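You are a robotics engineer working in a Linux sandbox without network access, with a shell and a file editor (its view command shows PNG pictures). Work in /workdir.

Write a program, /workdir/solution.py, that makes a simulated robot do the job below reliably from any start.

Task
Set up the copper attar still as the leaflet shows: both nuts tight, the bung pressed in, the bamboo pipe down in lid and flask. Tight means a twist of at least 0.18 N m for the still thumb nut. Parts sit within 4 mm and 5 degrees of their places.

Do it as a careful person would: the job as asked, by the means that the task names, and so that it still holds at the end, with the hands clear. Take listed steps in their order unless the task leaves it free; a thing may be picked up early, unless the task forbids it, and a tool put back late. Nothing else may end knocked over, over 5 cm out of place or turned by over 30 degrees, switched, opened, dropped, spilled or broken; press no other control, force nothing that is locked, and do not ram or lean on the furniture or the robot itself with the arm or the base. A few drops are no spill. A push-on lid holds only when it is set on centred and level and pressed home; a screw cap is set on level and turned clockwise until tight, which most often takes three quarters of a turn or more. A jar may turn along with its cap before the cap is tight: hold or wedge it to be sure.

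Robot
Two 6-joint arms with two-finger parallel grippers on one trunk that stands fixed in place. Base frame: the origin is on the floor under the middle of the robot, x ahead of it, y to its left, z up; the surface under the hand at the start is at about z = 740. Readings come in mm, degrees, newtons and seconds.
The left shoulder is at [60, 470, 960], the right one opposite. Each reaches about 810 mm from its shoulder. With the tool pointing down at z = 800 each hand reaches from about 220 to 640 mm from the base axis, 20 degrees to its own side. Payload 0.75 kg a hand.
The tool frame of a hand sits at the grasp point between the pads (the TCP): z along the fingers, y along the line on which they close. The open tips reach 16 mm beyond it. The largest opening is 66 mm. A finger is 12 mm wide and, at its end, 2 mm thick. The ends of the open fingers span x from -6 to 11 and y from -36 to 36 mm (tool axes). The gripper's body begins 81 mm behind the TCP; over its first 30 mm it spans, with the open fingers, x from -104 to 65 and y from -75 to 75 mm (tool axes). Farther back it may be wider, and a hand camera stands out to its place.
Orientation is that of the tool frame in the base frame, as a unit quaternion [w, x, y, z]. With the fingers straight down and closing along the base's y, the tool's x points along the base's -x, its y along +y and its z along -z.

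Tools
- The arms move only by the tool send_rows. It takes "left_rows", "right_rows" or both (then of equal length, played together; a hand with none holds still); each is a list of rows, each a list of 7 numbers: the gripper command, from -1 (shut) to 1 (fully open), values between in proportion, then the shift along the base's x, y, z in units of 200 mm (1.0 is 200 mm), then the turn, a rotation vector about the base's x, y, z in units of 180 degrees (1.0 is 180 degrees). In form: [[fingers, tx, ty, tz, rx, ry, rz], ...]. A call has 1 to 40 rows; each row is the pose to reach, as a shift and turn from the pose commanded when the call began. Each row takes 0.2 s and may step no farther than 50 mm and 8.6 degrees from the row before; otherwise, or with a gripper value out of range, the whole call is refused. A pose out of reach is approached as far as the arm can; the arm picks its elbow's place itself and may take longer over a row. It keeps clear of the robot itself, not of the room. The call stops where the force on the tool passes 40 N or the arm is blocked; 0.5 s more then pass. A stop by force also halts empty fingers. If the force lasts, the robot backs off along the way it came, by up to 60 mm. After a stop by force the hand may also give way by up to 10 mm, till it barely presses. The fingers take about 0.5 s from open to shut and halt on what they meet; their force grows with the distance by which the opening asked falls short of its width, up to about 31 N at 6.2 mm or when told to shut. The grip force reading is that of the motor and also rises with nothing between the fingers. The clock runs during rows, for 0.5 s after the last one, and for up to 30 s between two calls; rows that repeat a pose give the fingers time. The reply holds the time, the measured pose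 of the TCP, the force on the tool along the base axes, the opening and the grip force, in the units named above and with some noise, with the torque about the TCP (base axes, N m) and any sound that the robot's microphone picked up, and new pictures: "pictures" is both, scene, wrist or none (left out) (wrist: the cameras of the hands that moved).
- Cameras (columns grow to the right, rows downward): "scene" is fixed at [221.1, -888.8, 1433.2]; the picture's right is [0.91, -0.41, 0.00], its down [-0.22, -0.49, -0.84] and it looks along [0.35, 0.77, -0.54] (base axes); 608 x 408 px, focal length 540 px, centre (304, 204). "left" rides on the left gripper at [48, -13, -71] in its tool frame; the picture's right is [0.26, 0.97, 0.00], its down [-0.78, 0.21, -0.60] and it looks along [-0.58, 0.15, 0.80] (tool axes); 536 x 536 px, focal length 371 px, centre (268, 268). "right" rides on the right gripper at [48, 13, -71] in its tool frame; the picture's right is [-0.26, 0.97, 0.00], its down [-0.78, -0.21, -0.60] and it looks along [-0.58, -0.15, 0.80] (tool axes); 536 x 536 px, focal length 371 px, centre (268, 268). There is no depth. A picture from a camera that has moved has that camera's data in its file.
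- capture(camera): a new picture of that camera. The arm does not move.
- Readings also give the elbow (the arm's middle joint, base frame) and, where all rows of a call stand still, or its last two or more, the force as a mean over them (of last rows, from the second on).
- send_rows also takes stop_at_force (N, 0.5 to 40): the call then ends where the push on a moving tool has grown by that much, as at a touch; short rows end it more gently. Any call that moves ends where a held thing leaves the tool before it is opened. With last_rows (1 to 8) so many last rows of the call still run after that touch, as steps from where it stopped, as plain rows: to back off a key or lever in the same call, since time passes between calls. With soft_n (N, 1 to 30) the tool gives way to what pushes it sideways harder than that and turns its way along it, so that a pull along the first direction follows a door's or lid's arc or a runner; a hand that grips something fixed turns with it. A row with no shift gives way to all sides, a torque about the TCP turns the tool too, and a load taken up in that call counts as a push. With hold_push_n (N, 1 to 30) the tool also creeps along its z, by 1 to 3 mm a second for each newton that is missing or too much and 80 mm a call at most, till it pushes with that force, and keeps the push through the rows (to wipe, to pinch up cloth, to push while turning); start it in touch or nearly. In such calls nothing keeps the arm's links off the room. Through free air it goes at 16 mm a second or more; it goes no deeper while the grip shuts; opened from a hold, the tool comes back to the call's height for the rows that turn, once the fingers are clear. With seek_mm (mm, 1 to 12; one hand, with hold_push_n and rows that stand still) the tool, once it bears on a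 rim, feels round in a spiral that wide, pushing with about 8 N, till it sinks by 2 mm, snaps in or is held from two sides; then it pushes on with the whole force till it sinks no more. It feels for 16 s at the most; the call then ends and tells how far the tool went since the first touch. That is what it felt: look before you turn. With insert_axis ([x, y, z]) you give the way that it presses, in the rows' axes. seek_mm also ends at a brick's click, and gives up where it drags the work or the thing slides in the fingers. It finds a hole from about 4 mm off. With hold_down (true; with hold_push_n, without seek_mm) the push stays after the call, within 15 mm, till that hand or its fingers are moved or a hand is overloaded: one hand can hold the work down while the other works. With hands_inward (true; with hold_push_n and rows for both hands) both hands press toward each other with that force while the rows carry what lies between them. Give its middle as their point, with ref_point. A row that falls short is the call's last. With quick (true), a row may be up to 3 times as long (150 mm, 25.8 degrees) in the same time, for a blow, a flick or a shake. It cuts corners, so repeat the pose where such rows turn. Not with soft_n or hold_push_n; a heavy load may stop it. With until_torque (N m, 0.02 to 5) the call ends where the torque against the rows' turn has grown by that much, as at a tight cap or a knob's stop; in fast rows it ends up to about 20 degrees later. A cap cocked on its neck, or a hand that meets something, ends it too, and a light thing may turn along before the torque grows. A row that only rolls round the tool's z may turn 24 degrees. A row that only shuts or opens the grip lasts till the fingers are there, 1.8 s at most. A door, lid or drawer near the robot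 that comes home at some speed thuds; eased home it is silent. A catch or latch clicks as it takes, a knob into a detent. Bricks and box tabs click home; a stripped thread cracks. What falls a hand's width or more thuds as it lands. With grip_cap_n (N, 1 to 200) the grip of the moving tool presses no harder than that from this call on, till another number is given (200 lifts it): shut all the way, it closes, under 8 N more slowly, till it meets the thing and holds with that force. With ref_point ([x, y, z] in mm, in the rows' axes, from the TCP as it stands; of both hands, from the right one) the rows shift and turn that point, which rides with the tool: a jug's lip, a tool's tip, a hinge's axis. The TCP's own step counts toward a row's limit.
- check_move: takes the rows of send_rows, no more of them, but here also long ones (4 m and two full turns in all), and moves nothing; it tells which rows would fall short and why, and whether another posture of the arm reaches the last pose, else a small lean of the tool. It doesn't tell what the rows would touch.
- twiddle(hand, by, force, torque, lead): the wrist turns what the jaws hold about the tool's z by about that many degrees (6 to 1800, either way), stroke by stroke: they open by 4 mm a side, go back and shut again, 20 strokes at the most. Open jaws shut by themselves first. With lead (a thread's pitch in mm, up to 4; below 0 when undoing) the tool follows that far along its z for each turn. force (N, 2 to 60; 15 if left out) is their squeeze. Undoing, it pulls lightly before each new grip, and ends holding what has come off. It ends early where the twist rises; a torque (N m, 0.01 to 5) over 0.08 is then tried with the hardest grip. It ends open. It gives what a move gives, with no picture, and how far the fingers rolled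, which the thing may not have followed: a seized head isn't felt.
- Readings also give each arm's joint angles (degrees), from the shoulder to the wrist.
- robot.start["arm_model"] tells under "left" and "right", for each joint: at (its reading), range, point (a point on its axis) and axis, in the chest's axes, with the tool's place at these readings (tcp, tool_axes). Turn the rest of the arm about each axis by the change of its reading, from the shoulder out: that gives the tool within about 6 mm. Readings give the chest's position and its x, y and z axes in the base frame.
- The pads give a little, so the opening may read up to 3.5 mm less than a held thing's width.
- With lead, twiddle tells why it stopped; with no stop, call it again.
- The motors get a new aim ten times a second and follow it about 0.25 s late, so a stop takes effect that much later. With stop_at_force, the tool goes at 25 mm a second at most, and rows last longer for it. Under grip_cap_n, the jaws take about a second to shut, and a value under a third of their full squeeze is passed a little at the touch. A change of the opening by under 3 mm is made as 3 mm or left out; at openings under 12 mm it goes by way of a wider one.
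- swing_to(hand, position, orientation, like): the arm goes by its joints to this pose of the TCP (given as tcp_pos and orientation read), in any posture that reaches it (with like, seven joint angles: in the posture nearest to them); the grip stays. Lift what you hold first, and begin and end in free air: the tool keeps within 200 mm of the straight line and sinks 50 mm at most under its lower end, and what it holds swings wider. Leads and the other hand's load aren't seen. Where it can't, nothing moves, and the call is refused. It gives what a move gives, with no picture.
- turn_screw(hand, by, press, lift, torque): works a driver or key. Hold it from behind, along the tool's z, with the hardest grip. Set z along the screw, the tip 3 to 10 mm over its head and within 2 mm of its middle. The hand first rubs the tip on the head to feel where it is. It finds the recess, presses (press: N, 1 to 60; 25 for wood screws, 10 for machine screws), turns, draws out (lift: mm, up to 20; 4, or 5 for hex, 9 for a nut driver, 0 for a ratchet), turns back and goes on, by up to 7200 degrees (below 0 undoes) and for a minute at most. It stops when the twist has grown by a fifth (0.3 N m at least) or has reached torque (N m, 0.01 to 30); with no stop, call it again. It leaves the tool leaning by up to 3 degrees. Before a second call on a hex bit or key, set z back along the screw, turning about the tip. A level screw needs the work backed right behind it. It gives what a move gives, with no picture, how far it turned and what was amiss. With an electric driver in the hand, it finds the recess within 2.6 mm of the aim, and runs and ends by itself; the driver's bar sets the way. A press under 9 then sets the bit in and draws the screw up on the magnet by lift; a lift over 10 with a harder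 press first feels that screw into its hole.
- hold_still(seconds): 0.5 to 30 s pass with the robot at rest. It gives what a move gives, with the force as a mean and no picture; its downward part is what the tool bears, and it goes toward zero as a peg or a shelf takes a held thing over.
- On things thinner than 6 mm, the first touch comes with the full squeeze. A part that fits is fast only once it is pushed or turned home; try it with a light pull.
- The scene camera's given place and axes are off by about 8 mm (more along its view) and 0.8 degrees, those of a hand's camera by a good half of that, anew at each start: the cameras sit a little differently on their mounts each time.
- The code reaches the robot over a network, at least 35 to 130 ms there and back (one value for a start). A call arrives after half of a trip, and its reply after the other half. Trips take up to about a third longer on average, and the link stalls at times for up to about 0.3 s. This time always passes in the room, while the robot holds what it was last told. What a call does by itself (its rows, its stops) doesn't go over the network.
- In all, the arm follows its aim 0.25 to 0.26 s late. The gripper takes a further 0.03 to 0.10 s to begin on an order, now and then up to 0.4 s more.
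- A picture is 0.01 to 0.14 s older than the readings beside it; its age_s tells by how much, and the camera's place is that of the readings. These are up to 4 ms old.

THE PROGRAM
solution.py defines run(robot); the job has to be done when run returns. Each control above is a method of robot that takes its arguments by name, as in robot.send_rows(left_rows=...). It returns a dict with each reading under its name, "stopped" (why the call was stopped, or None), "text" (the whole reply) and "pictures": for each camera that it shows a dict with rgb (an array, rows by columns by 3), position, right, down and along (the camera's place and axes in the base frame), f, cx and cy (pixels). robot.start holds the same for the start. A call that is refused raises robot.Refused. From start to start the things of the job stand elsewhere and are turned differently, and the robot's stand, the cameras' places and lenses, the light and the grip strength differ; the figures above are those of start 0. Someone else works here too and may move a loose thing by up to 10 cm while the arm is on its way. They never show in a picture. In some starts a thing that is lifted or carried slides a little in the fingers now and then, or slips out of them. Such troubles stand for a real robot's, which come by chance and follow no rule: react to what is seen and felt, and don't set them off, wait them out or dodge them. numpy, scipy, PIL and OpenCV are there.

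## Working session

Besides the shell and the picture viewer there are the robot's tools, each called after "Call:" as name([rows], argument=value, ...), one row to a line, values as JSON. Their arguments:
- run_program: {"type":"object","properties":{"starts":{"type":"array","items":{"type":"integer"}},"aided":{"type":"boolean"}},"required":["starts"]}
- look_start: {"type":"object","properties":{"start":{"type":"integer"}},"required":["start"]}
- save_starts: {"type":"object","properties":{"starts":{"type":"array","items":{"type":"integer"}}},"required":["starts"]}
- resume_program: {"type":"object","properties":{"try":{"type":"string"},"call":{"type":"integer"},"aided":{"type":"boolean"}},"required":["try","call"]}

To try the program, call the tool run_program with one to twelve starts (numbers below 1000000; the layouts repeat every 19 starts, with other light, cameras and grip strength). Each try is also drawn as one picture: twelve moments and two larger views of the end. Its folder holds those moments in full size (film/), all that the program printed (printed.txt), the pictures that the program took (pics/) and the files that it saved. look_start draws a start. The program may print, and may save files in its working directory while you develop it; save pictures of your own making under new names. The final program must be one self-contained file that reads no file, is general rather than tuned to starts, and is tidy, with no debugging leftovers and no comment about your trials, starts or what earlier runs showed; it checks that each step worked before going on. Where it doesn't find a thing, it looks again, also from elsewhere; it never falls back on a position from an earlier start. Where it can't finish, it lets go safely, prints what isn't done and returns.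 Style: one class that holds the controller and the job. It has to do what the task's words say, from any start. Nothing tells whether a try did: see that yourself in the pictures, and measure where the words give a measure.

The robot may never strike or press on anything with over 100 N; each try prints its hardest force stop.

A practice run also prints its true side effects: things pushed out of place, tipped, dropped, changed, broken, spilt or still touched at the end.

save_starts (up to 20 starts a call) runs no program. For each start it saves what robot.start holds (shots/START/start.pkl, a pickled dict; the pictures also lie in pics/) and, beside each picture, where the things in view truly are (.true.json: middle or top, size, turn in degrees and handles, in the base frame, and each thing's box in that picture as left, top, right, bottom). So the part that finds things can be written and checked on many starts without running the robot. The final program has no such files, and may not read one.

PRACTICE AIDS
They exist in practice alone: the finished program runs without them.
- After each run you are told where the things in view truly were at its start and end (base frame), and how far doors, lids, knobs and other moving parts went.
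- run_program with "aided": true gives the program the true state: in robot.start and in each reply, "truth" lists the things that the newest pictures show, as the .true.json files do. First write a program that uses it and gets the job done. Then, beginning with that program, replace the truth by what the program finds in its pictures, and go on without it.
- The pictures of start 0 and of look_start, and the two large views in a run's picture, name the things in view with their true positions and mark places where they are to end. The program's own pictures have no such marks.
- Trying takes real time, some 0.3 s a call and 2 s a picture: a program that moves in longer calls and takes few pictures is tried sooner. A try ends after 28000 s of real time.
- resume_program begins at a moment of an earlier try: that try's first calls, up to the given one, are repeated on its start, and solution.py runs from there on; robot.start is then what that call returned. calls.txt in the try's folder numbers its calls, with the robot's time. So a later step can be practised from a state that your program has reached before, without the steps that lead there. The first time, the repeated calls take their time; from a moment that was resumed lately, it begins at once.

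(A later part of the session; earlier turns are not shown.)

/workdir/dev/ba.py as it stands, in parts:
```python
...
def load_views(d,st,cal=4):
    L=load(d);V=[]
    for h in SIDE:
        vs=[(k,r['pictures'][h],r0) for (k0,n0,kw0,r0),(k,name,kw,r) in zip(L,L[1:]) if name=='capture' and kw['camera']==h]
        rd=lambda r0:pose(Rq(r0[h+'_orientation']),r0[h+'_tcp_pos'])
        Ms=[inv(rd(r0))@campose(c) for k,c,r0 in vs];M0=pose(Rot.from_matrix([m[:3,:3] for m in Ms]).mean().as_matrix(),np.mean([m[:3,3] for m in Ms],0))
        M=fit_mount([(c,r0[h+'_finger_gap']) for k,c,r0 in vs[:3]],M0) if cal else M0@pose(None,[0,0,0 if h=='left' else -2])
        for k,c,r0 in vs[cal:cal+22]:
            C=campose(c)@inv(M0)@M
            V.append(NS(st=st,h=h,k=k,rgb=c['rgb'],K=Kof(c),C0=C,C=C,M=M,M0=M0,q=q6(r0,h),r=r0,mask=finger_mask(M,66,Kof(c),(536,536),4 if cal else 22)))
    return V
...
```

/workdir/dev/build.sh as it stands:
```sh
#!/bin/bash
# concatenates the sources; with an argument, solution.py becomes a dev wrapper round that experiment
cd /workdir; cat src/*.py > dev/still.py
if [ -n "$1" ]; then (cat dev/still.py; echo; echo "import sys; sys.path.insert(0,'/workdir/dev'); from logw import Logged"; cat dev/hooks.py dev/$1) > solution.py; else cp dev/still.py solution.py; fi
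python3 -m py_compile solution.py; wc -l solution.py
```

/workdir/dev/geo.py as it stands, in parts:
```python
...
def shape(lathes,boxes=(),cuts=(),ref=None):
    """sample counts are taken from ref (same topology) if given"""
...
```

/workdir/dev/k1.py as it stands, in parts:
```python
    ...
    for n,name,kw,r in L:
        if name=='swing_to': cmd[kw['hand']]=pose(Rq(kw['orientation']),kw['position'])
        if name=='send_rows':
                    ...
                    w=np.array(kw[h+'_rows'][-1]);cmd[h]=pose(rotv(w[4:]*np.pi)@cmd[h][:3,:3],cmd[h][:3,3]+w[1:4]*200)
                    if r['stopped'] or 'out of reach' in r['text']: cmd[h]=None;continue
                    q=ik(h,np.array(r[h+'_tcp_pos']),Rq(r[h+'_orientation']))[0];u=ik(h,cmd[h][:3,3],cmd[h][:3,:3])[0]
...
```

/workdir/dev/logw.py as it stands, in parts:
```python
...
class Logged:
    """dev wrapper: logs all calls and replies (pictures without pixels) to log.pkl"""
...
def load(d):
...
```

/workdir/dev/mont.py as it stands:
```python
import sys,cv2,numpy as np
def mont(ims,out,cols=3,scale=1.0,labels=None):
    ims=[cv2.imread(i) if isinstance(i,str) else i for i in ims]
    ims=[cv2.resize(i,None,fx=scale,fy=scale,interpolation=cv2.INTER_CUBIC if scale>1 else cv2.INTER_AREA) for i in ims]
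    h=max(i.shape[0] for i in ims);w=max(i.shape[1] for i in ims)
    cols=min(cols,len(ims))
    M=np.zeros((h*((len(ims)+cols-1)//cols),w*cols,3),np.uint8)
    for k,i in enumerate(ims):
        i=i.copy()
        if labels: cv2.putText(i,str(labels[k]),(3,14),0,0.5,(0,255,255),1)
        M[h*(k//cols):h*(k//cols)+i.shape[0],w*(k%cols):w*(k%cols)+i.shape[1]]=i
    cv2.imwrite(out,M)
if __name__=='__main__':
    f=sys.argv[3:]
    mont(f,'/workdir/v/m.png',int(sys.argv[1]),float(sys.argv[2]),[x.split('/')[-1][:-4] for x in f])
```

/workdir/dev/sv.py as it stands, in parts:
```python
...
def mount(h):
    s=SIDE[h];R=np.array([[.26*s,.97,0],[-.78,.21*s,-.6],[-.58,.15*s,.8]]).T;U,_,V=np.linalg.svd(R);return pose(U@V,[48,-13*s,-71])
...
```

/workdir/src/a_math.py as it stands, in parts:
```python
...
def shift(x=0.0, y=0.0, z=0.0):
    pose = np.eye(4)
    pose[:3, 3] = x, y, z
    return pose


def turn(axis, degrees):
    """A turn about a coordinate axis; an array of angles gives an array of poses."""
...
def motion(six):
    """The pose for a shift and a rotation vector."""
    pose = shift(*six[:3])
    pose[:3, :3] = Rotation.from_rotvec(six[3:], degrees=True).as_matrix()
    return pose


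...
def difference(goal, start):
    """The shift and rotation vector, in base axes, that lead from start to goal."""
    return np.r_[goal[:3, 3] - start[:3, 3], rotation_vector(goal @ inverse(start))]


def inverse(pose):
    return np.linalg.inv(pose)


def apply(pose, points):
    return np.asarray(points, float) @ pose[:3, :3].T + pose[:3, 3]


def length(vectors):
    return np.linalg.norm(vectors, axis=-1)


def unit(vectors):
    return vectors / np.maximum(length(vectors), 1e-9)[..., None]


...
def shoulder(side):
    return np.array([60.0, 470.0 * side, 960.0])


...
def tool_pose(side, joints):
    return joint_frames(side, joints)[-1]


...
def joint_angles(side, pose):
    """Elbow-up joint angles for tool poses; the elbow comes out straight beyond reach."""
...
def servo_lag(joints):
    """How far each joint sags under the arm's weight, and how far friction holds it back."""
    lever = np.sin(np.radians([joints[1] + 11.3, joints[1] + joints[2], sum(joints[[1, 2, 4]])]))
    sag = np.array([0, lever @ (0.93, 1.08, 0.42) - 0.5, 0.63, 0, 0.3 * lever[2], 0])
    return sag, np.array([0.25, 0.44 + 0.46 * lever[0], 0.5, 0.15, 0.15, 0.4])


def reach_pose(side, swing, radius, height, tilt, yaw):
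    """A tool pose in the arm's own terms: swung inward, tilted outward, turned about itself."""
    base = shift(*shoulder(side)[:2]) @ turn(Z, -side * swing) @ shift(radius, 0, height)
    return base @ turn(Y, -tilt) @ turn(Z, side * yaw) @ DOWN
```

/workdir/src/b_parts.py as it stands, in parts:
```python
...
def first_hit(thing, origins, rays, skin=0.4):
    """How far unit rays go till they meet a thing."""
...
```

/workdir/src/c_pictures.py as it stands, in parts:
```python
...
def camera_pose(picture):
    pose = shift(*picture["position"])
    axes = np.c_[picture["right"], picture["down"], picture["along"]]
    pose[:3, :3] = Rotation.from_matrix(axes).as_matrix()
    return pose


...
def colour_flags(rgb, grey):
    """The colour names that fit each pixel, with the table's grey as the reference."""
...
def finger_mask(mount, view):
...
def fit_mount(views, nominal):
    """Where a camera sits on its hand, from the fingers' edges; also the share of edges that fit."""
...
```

```bash
cd /workdir/src; cat > d_room.py <<'E'
# ---------------------------------------------------------------- free room

CELL = 2.0
MAP_CORNER, MAP_CELLS = np.array([-100.0, -900.0]), np.array([560, 900])
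MARGINS = (0, 2, 4, 6, 10, 16)


def box_points(x, y, z, step):
    """Points all over a box's surface."""
    ticks = [np.linspace(low, high, 2 + int((high - low) / step)) for low, high in (x, y, z)]
    grid = np.stack(np.meshgrid(*ticks, indexing="ij"), axis=-1)
    surface = np.ones(grid.shape[:3], bool)
    surface[1:-1, 1:-1, 1:-1] = False
    return grid[surface]


def body_points(side):
    """The gripper's rail, motor, camera and wrist, in the tool frame."""
    boxes = (((-35, 35), (-75, 75), (-111, -81)), ((-95, -35), (-42, 42), (-140, -89)),
             ((-106, -95), (-42, 42), (-140, -100)), ((35, 70), (-13 * side - 24, -13 * side + 24), (-111, -66)),
             ((-42, 42), (-42, 42), (-240, -111)))
    return np.vstack([box_points(*box, 12) for box in boxes])


def finger_points(gap):
    points = []
    for z in (16, 13, 10, 6, 2, -3, -8, -14, -20, -27, -34, -42, -50, -60, -70):
        x0, x1, y0, y1 = (np.interp(-z, *np.array([(-s[0], s[k]) for s in FINGER]).T) for k in (1, 2, 3, 4))
        points += itertools.product(np.linspace(x0, x1, 4), (y0 + gap / 2, y1 + gap / 2), [z])
    return np.vstack([points, np.multiply(points, (1, -1, 1))])


def map_cells(points):
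    cells = np.clip(((points[..., :2] - MAP_CORNER) / CELL + 0.5).astype(int), 0, MAP_CELLS - 1)
    return cells[..., 0], cells[..., 1]


def height_maps(things):
    """The height of everything on the table, widened by each of the margins."""
    heights = np.full(MAP_CELLS, TABLE, np.float32)
    for side in BOTH:
        cv2.circle(heights, [int(c) for c in map_cells(shoulder(side))[::-1]], int(85 / CELL), TABLE + 160, -1)
    for thing in things:
        points = apply(thing.pose, thing.shape.points)
        ticks = [CELL * np.arange(points[:, k].min() // CELL, points[:, k].max() / CELL) for k in (X, Y)]
        tops = np.stack(np.meshgrid(*ticks, TABLE + 500), axis=-1).reshape(-1, 3)
        tops[:, Z] -= first_hit(thing, tops, np.broadcast_to(unit(np.array([1e-4, 1e-4, -1])), tops.shape))
        points = np.vstack([points, tops])
        np.maximum.at(heights, map_cells(points), points[:, Z])
    kernels = (cv2.getStructuringElement(cv2.MORPH_ELLIPSE, (2 * int(m / CELL) + 1,) * 2) for m in MARGINS)
    return [cv2.dilate(heights, kernel) for kernel in kernels]


def carried(poses, points):
    """Points of the tool frame at each of several tool poses."""
    return points @ poses[:, :3, :3].transpose(0, 2, 1) + poses[:, None, :3, 3]


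def clearance(maps, clouds, upward=True):
    """For each cloud of points, the widest margin that it keeps (-2: it touches something)."""
    cells, kept = map_cells(clouds), np.full(len(clouds), -2)
    for margin, heights in zip(MARGINS, maps):
        kept[(clouds[..., Z] > heights[cells] + margin * upward).all(axis=1)] = margin
    return kept


def forearm_points(poses, joints):
    """Points along the underside of the forearm, for each pose."""
    frames = turn(Z, joints[:, 0]) @ turn(Y, joints[:, 1] + joints[:, 2])
    frames[:, :3, 3] = poses[:, :3, 3] - HAND * poses[:, :3, 2]
    return carried(frames, np.array([(35, y, -z) for y in (-30, -10, 10, 30) for z in range(40, 300, 20)]))


def joint_room(joints):
    """How far the joints stay from the nearest of their limits."""
    return np.minimum(joints - JOINT_LOW, JOINT_HIGH - joints).min(axis=-1)


E
cat > e_job_data.py <<'E'
# ---------------------------------------------------------------- the job

# Arm poses, as reach_pose takes them.
PARKED = (-10, 270, 1090, 0, 0)
FACING_WALL = ((0, 540, 1080, 52, 0), (12, 520, 1130, 58, 0), (-12, 520, 1130, 58, 0))
SURVEY = ((0, 520, 1120, 20, -150), (30, 480, 960, 25, -150), (10, 460, 1120, 20, -130),
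          (-15, 520, 1100, 30, -110), (-15, 240, 1080, -15, -60), (-10, 360, 1100, -20, -10),
          (10, 260, 1060, -15, 20), (60, 220, 1120, -10, 10), (50, 400, 960, 0, -20),
          (70, 420, 1080, -15, 70), (50, 560, 1040, 40, 120))
LANDMARKS = ("stove", "lid", "pot", "tub", "flask", "basket", "ring", "rack")
NUTS = ("nut 1", "nut 2")

# How freely a fit may shift and turn a thing, along and about x, y and z.
SLIDING = np.array([60, 60, 0, 0, 0, 30.0])

VOTE_CELL = 4.0
VOTE_CORNER, VOTE_CELLS = np.array([100.0, -760.0]), (215, 380)


class Trouble(Exception):
    """A step has gone wrong in a way that calls for a new look and another go."""


E
cat > f_class_move.py <<'E'
class StillBuilder:
    """Moves the arms, keeps track of the parts and puts the still together."""

    def __init__(self, robot):
        self.robot = robot
        self.reply = robot.start
        self.arms = [
            Record(name=name, side=side, body=body_points(side), error=np.zeros(9), mount=None, grey=None,
                   command=None, aim=None, slack=np.zeros(6), trim=np.zeros(6), in_step=False,
                   opening=66.0, held=None, in_hand=None)
            for name, side in (("left", 1), ("right", -1))]
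        self.things = {}

    # ------------------------------------------------------------ moving

    def reading(self, arm, what):
        return np.array(self.reply[f"{arm.name}_{what}"])

    def read_pose(self, arm):
        pose = shift(*self.reading(arm, "tcp_pos"))
        pose[:3, :3] = Rotation.from_quat(self.reading(arm, "orientation")[[1, 2, 3, 0]]).as_matrix()
        return pose

    def joints(self, arm):
        return joint_angles(arm.side, self.read_pose(arm))

    def tool(self, arm, joints=None):
        """Where the tool truly is at these joint readings (by default: now)."""
        joints = self.joints(arm) if joints is None else joints
        return shift(*arm.error[6:]) @ tool_pose(arm.side, joints + arm.error[:6])

    @staticmethod
    def solve(arm, poses):
        """The joint readings at which the tool truly has these poses."""
        return joint_angles(arm.side, shift(*-arm.error[6:]) @ poses) - arm.error[:6]

    def swing(self, arm, joints):
        """An absolute move through free air, after which the commanded pose is known."""
        pose = tool_pose(arm.side, joints)
        orientation = Rotation.from_matrix(pose[:3, :3]).as_quat()[[3, 0, 1, 2]]
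        self.reply = self.robot.swing_to(hand=arm.name, position=pose[:3, 3].tolist(),
                                         orientation=orientation.tolist())
        arm.command, arm.aim, arm.in_step = pose, self.joints(arm), True
        arm.trim = np.zeros(6)

    def send(self, arm, commands, **options):
        """Plays commanded poses as rows; tells whether all of them were played."""
        poses = [arm.command]
        for command in commands:
            poses += self.between(poses[-1], command, 40)
        for first in range(1, len(poses), 20):
            batch = poses[first:first + 20]
            steps = [difference(pose, arm.command) / np.repeat([200, 180], 3) for pose in batch]
            rows = [[float(np.clip(arm.opening / 33 - 1, -1, 1)), *step.tolist()] for step in steps]
            self.reply = self.robot.send_rows(**{f"{arm.name}_rows": rows}, **options)
            arm.command = batch[-1]
            if self.reply["stopped"] or "out of reach" in self.reply["text"]:
                arm.command, arm.aim, arm.in_step = self.read_pose(arm), self.joints(arm), False
                return False
        return True

    def follow(self, arm, path, rest=1, **options):
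        """Goes through joint readings, a row for each, allowing for sag and friction."""
        commands = []
        for joints in path:
            arm.slack = np.clip(arm.slack + (joints - arm.aim) / 0.15, -1, 1)
            arm.aim = joints
            sag, friction = servo_lag(joints)
            commands.append(tool_pose(arm.side, joints - sag + friction * arm.slack + arm.trim))
        return self.send(arm, commands + commands[-1:] * rest, **options)

    @staticmethod
    def between(start, goal, pace):
        """Poses on the straight way to the goal, at most pace mm or a fifth as many degrees apart."""
        way = difference(goal, start)
        count = int(max(length(way[:3]), 5 * length(way[3:])) / pace) + 1
        place = start[:3, 3]
        return [shift(*place) @ motion(way * (k + 1) / count) @ shift(*-place) @ start for k in range(count)]

    def glide(self, arm, goal, pace=8, **options):
        """Moves the tool along a straight line, as far as the joints allow."""
        poses = np.array(self.between(self.tool(arm, arm.aim), goal, pace))
        return self.follow(arm, np.clip(self.solve(arm, poses), JOINT_LOW - 2, JOINT_HIGH + 2), **options)

    def settle(self, arm, goal, within, tries=6):
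        """Brings the tool to a pose, backing off a little and coming again until it is there."""
        self.glide(arm, goal)
        joints = arm.aim
        back = np.array([0.5, 1, -0.6, 0.6, 0.6, 0.8]) * 0.6
        for attempt in range(tries):
            if length(difference(goal, self.tool(arm))[:3]) < within:
                return
            arm.trim = np.clip(arm.trim + (joints - self.joints(arm)) * (0.4 if attempt else 0.7), -2, 2)
            self.follow(arm, [joints - back * part for part in (1, 1, 1, 0.6, 0.3, 0)])

    def set_fingers(self, arm, opening):
        arm.opening = opening
        self.send(arm, [arm.command] * 3)

    def free_room(self, *left_out):
        held = [arm.held for arm in self.arms]
        return height_maps([thing for name, thing in self.things.items() if name not in (*held, *left_out)])

    def hand_clearance(self, arm, maps, poses, joints):
        """How clear the hand, its load and the forearm stay at each pose."""
        points = [arm.body, finger_points(self.reading(arm, "finger_gap"))]
        if arm.held:
            points.append(apply(arm.in_hand, self.things[arm.held].shape.points[::4]))
        return clearance(maps, np.hstack([carried(poses, np.vstack(points)), forearm_points(poses, joints)]))

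    def raised(self, arm, joints, height):
        """The posture with the tool lifted to a height, and drawn in where the arm is too short."""
        pose = self.tool(arm, joints)
        pose[Z, 3] = max(pose[Z, 3], height)
        inward = -turn(Z, joints[0])[:3, X]
        while self.solve(arm, pose)[2] < min(JOINT_LOW[2], joints[2] - 0.1):
            pose = shift(*inward * 3) @ pose
        return np.clip(self.solve(arm, pose), JOINT_LOW - 2, JOINT_HIGH + 2)

    def route(self, arm, goal, height, pace):
        """Joint readings, a row apart, that lead up to a height, across and down to the goal."""
        stops = np.array([arm.aim, self.raised(arm, arm.aim, height), self.raised(arm, goal, height), goal])
        path = []
        for start, end in zip(stops, stops[1:]):
            way = difference(self.tool(arm, end), self.tool(arm, start))
            extent = max(length(way[:3]), 5 * length(way[3:]), 4 * abs(end - start).max())
            even = np.linspace(0, 1, 2 + int(1.3 * extent / pace))[1:, None]
            path += list(start + (end - start) * (even - 0.05 * np.sin(2 * np.pi * even)))
        return np.array(path)

    def travel(self, arm, goal):
        """Takes the hand to a pose by the lowest route that keeps clear of things."""
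        for other in self.arms:
            if other is not arm and self.tool(other)[Y, 3] * other.side < 300:
                self.park(other)
        if not arm.in_step:
            self.swing(arm, self.raised(arm, arm.aim, self.tool(arm)[Z, 3] + 15))
        maps, joints, routes = self.free_room(), self.solve(arm, goal), []
        joints = np.clip(joints, JOINT_LOW - 2, JOINT_HIGH + 2)
        for height in TABLE + np.arange(0, 401, 40):
            path = np.vstack([arm.aim, self.route(arm, joints, height, 12)])
            kept = self.hand_clearance(arm, maps, np.array([self.tool(arm, q) for q in path]), path)
            steps = np.arange(len(kept))
            wanted = np.minimum(np.minimum(kept[0] + steps, kept[-1] + steps[::-1]) - 2, MARGINS[-1])
            routes.append((np.maximum(wanted - kept, 0).sum(), height))
            if routes[-1][0] == 0:
                break
        return self.follow(arm, self.route(arm, joints, min(routes)[1], 24 if arm.held else 38))

    def park(self, arm):
        self.travel(arm, reach_pose(arm.side, *PARKED))

E
cat > g_class_see.py <<'E'
    # ------------------------------------------------------------ seeing

    def photograph(self, arm):
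        picture = self.robot.capture(camera=arm.name)["pictures"][arm.name]
        if arm.mount is None:
            arm.mount = inverse(self.read_pose(arm)) @ camera_pose(picture)
        view = Record(arm=arm, joints=self.joints(arm), gap=self.reading(arm, "finger_gap"), rgb=picture["rgb"],
                      lens=np.array([picture["f"], picture["cx"] - 0.5, picture["cy"] - 0.5]))
        if arm.grey is not None:
            self.develop(view)
        return view

    @staticmethod
    def develop(view):
        """Adds what the searches work on; the colour flags are 0 where the fingers hide the scene."""
        view.image = cv2.GaussianBlur(16 * np.sqrt(view.rgb.astype(np.float32)), (0, 0), 0.7)
        view.flags = colour_flags(view.rgb, view.arm.grey) * ~finger_mask(view.arm.mount, view)

    def camera(self, view):
        return self.tool(view.arm, view.joints) @ view.arm.mount

    def calibrate_camera(self, arm):
        """Finds how the camera sits on the hand, from the fingers against the wall."""
        fits = []
        for place in FACING_WALL:
            self.travel(arm, reach_pose(arm.side, *place))
            views = []
            for opening in (20, 43, 66):
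                self.set_fingers(arm, opening)
                views.append(self.photograph(arm))
            fits.append(fit_mount(views, arm.mount))
            if fits[-1][1] > 0.85:
                break
        arm.mount = max(fits, key=lambda fit: fit[1])[0]

    def survey(self, arm):
        """Pictures of the arm's half of the table, from many sides."""
        views = []
        for place in SURVEY:
            pose = reach_pose(arm.side, *place)[None]
            if self.hand_clearance(arm, self.free_room(), pose, self.solve(arm, pose))[0] == MARGINS[-1]:
                self.travel(arm, pose[0])
                views.append(self.photograph(arm))
        self.park(arm)
        return views

E
cat > z_run.py <<'E'

def run(robot):
    StillBuilder(robot).run()
E
cat > ../dev/x_survey.py <<'E'
def run(robot):
    import time
    b=StillBuilder(Logged(robot));t=time.time()
    for arm in b.arms: b.swing(arm,b.solve(arm,reach_pose(arm.side,*PARKED)))
    for arm in b.arms:
        b.calibrate_camera(arm); v=b.survey(arm); print(len(v),arm.mount[:3,3].round(1),round(time.time()-t))
E
../dev/build.sh x_survey.py
```

```text
754 solution.py
```

Call:
run_program(starts=[11,15,8,22], aided=true)

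```text
start 11: the program ran to its end; ended at 119 s after 66 calls; force stops 0; side effects: none; picture: runs/012_start11/film.png
truly, at the start (base frame, mm): clay stove middle [430.0, -57.0, 787.0], turned -93.0 degrees; spirit burner middle [268.0, 477.0, 757.0], turned -149.0 degrees; still pot middle [482.0, 221.0, 800.0], turned -91.0 degrees; steam sieve middle [503.0, 438.0, 785.0], turned -147.0 degrees; petal basket middle [326.0, 376.0, 770.0], turned -4.0 degrees; sealing ring middle [253.0, 56.0, 744.0], turned 179.0 degrees; still lid middle [275.0, 218.0, 766.0], turned 0.0 degrees; cooling tub middle [551.0, -334.0, 772.0], turned -33.0 degrees; receiver flask middle [512.0, -523.0, 802.0], turned 85.0 degrees; bamboo pipe middle [391.0, -384.0, 811.0], turned -107.0 degrees; cork bung middle [251.0, -238.0, 752.0], turned -94.0 degrees; nut holder middle [260.0, -115.0, 750.0], turned -90.0 degrees; pipe holder middle [391.0, -384.0, 782.0], turned -107.0 degrees; leaflet middle [708.0, 34.0, 873.0], turned -98.0 degrees
truly, at the end (base frame, mm): clay stove middle [430.0, -57.0, 787.0], turned -93.0 degrees; spirit burner middle [268.0, 477.0, 757.0], turned -149.0 degrees; still pot middle [482.0, 221.0, 800.0], turned -91.0 degrees; steam sieve middle [503.0, 438.0, 785.0], turned -147.0 degrees; petal basket middle [326.0, 376.0, 770.0], turned -4.0 degrees; sealing ring middle [253.0, 56.0, 744.0], turned 179.0 degrees; still lid middle [275.0, 218.0, 766.0], turned 0.0 degrees; cooling tub middle [551.0, -334.0, 772.0], turned -33.0 degrees; receiver flask middle [512.0, -523.0, 802.0], turned 85.0 degrees; bamboo pipe middle [391.0, -384.0, 811.0], turned -107.0 degrees; cork bung middle [251.0, -238.0, 752.0], turned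 -94.0 degrees; pipe holder middle [391.0, -384.0, 782.0], turned -107.0 degrees
11 [ 50.4 -12.6 -70.5] 38
11 [ 57.4  13.8 -77. ] 75

start 15: the program ran to its end; ended at 115 s after 66 calls; force stops 0; side effects: none; picture: runs/012_start15/film.png
truly, at the start (base frame, mm): clay stove middle [526.0, 7.0, 787.0], turned 95.0 degrees; spirit burner middle [457.0, 406.0, 757.0], turned -103.0 degrees; still pot middle [538.0, 269.0, 800.0], turned -91.0 degrees; steam sieve middle [649.0, 452.0, 785.0], turned -5.0 degrees; petal basket middle [472.0, 541.0, 770.0], turned 1.0 degrees; sealing ring middle [306.0, 81.0, 744.0], turned -96.0 degrees; still lid middle [300.0, 302.0, 766.0], turned -1.0 degrees; cooling tub middle [555.0, -292.0, 772.0], turned -93.0 degrees; receiver flask middle [490.0, -470.0, 802.0], turned 160.0 degrees; bamboo pipe middle [384.0, -332.0, 811.0], turned -95.0 degrees; still thumb nut middle [263.0, -131.0, 748.0], turned 170.0 degrees; still thumb nut middle [242.0, 107.0, 751.0], turned 105.0 degrees; cork bung middle [386.0, -124.0, 752.0], turned -108.0 degrees; nut holder middle [310.0, -65.0, 750.0], turned -90.0 degrees; pipe holder middle [384.0, -332.0, 782.0], turned -95.0 degrees
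truly, at the end (base frame, mm): clay stove middle [526.0, 7.0, 787.0], turned 95.0 degrees; spirit burner middle [457.0, 406.0, 757.0], turned -103.0 degrees; still pot middle [538.0, 269.0, 800.0], turned -91.0 degrees; steam sieve middle [649.0, 452.0, 785.0], turned -5.0 degrees; petal basket middle [472.0, 541.0, 770.0], turned 1.0 degrees; sealing ring middle [306.0, 81.0, 744.0], turned -96.0 degrees; still lid middle [300.0, 302.0, 766.0], turned -1.0 degrees; cooling tub middle [555.0, -292.0, 772.0], turned -93.0 degrees; receiver flask middle [490.0, -470.0, 802.0], turned 160.0 degrees; bamboo pipe middle [384.0, -332.0, 811.0], turned -95.0 degrees; still thumb nut middle [242.0, 107.0, 751.0], turned 105.0 degrees; cork bung middle [386.0, -124.0, 752.0], turned -108.0 degrees; pipe holder middle [384.0, -332.0, 782.0], turned -95.0 degrees
11 [ 48.9 -10.6 -67.3] 36
11 [ 46.6   6.6 -73.6] 72

start 8: the program ran to its end; ended at 118 s after 66 calls; force stops 0; side effects: none; picture: runs/012_start8/film.png
truly, at the start (base frame, mm): clay stove middle [515.0, -50.0, 787.0], turned -90.0 degrees; spirit burner middle [376.0, 428.0, 757.0], turned 14.0 degrees; still pot middle [579.0, 210.0, 800.0], turned -86.0 degrees; steam sieve middle [467.0, 360.0, 785.0], turned 179.0 degrees; petal basket middle [665.0, 368.0, 770.0], turned -1.0 degrees; sealing ring middle [339.0, 27.0, 744.0], turned -92.0 degrees; still lid middle [341.0, 240.0, 766.0], turned 0.0 degrees; cooling tub middle [607.0, -325.0, 772.0], turned -16.0 degrees; receiver flask middle [560.0, -490.0, 802.0], turned 179.0 degrees; bamboo pipe middle [394.0, -392.0, 811.0], turned -92.0 degrees; still thumb nut middle [637.0, -68.0, 748.0], turned 47.0 degrees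; still thumb nut middle [382.0, 56.0, 756.0], turned -96.0 degrees; cork bung middle [324.0, -346.0, 752.0], turned -20.0 degrees; nut holder middle [360.0, -115.0, 750.0], turned -90.0 degrees; pipe holder middle [394.0, -392.0, 782.0], turned -92.0 degrees
truly, at the end (base frame, mm): clay stove middle [515.0, -50.0, 787.0], turned -90.0 degrees; spirit burner middle [376.0, 428.0, 757.0], turned 14.0 degrees; still pot middle [579.0, 210.0, 800.0], turned -86.0 degrees; steam sieve middle [467.0, 360.0, 785.0], turned 179.0 degrees; petal basket middle [665.0, 368.0, 770.0], turned -1.0 degrees; sealing ring middle [339.0, 27.0, 744.0], turned -92.0 degrees; still lid middle [341.0, 240.0, 766.0], turned 0.0 degrees; cooling tub middle [607.0, -325.0, 772.0], turned -16.0 degrees; receiver flask middle [560.0, -490.0, 802.0], turned 179.0 degrees; bamboo pipe middle [394.0, -392.0, 811.0], turned -92.0 degrees; still thumb nut middle [637.0, -68.0, 748.0], turned 47.0 degrees; still thumb nut middle [382.0, 56.0, 756.0], turned -96.0 degrees; cork bung middle [324.0, -346.0, 752.0], turned -20.0 degrees; pipe holder middle [394.0, -392.0, 782.0], turned -92.0 degrees
11 [ 44.2 -11.  -70.2] 38
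11 [ 49.3  14.5 -74.9] 75

start 22: the program ran to its end; ended at 113 s after 66 calls; force stops 0; side effects: none; picture: runs/012_start22/film.png
truly, at the start (base frame, mm): clay stove middle [533.0, 29.0, 787.0], turned -88.0 degrees; spirit burner middle [324.0, 504.0, 757.0], turned 42.0 degrees; still pot middle [571.0, 319.0, 800.0], turned -95.0 degrees; steam sieve middle [755.0, 395.0, 785.0], turned -26.0 degrees; petal basket middle [555.0, 525.0, 770.0], turned -125.0 degrees; sealing ring middle [360.0, 135.0, 744.0], turned -90.0 degrees; still lid middle [375.0, 318.0, 766.0], turned 0.0 degrees; cooling tub middle [616.0, -246.0, 772.0], turned 88.0 degrees; receiver flask middle [693.0, -409.0, 802.0], turned -168.0 degrees; bamboo pipe middle [468.0, -329.0, 811.0], turned -112.0 degrees; still thumb nut middle [378.0, 207.0, 753.0], turned 167.0 degrees; still thumb nut middle [397.0, -135.0, 748.0], turned -1.0 degrees; cork bung middle [315.0, -217.0, 752.0], turned -93.0 degrees; nut holder middle [360.0, -15.0, 750.0], turned -90.0 degrees; pipe holder middle [468.0, -329.0, 782.0], turned -112.0 degrees
truly, at the end (base frame, mm): clay stove middle [533.0, 29.0, 787.0], turned -88.0 degrees; spirit burner middle [324.0, 504.0, 757.0], turned 42.0 degrees; still pot middle [571.0, 319.0, 800.0], turned -95.0 degrees; steam sieve middle [755.0, 395.0, 785.0], turned -26.0 degrees; petal basket middle [555.0, 525.0, 770.0], turned -125.0 degrees; sealing ring middle [360.0, 135.0, 744.0], turned -90.0 degrees; still lid middle [375.0, 318.0, 766.0], turned 0.0 degrees; cooling tub middle [616.0, -246.0, 772.0], turned 88.0 degrees; receiver flask middle [693.0, -409.0, 802.0], turned -168.0 degrees; bamboo pipe middle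 [468.0, -329.0, 811.0], turned -112.0 degrees; still thumb nut middle [397.0, -135.0, 748.0], turned -1.0 degrees; cork bung middle [315.0, -217.0, 752.0], turned -93.0 degrees; pipe holder middle [468.0, -329.0, 782.0], turned -112.0 degrees
11 [ 46.6 -13.1 -66.7] 38
11 [ 47.3  13.4 -65.2] 79
```

```bash
cd /workdir; python3 dev/mont.py 7 0.5 $(ls runs/012_start11/pics/*.png | grep -v 000_); cd dev; python3 - <<'E'
from logw import load
for s in (11,15,8,22):
    seen={}
    for e in load(f'/workdir/runs/012_start{s}'):
        t=e[3].get('truth') or []
        for x in (t['things'] if isinstance(t,dict) else t): seen[x['name'],tuple(x['centre'])]=x
    for k,x in seen.items():
        if 'nut' in k[0] and 'holder' not in k[0] or 'leaf' in k[0]: print(s,{a:b for a,b in x.items() if a!='box'})
    print(sorted({k[0] for k in seen})) if s==11 else 0
E
```

```text
11 {'name': 'leaflet', 'centre': [708.0, 34.0, 873.0], 'size': [420.0, 193.0, 265.0], 'yaw': -98.0, 'tilt': 0, 'foot_top_z': [740.0, 1005.0]}
11 {'name': 'still thumb nut', 'centre': [213.0, -33.0, 748.0], 'size': [26.0, 26.0, 16.0], 'yaw': -100.0, 'tilt': 0, 'foot_top_z': [740.0, 756.0]}
11 {'name': 'still thumb nut', 'centre': [214.0, -341.0, 748.0], 'size': [26.0, 26.0, 16.0], 'yaw': 0.0, 'tilt': 0, 'foot_top_z': [740.0, 756.0]}
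['bamboo pipe', 'clay stove', 'cooling tub', 'cork bung', 'leaflet', 'nut holder', 'petal basket', 'pipe holder', 'receiver flask', 'sealing ring', 'spirit burner', 'steam sieve', 'still lid', 'still pot', 'still thumb nut']
15 {'name': 'still thumb nut', 'centre': [263.0, -131.0, 748.0], 'size': [26.0, 26.0, 16.0], 'yaw': 170.0, 'tilt': 0, 'foot_top_z': [740.0, 756.0]}
15 {'name': 'still thumb nut', 'centre': [242.0, 107.0, 751.0], 'size': [26.0, 26.0, 16.0], 'yaw': 105.0, 'tilt': 47, 'foot_top_z': [732.0, 769.0]}
15 {'name': 'leaflet', 'centre': [775.0, -51.0, 873.0], 'size': [420.0, 193.0, 265.0], 'yaw': -88.0, 'tilt': 0, 'foot_top_z': [740.0, 1005.0]}
8 {'name': 'still thumb nut', 'centre': [637.0, -68.0, 748.0], 'size': [26.0, 26.0, 16.0], 'yaw': 47.0, 'tilt': 0, 'foot_top_z': [740.0, 756.0]}
8 {'name': 'still thumb nut', 'centre': [382.0, 56.0, 756.0], 'size': [26.0, 26.0, 16.0], 'yaw': -96.0, 'tilt': 0, 'foot_top_z': [748.0, 764.0]}
8 {'name': 'leaflet', 'centre': [806.0, -26.0, 873.0], 'size': [420.0, 193.0, 265.0], 'yaw': -86.0, 'tilt': 0, 'foot_top_z': [740.0, 1005.0]}
22 {'name': 'still thumb nut', 'centre': [378.0, 207.0, 753.0], 'size': [26.0, 26.0, 16.0], 'yaw': 167.0, 'tilt': 90, 'foot_top_z': [736.0, 771.0]}
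22 {'name': 'still thumb nut', 'centre': [397.0, -135.0, 748.0], 'size': [26.0, 26.0, 16.0], 'yaw': -1.0, 'tilt': 0, 'foot_top_z': [740.0, 756.0]}
22 {'name': 'leaflet', 'centre': [802.0, 97.0, 873.0], 'size': [420.0, 193.0, 265.0], 'yaw': -93.0, 'tilt': 0, 'foot_top_z': [740.0, 1005.0]}
```

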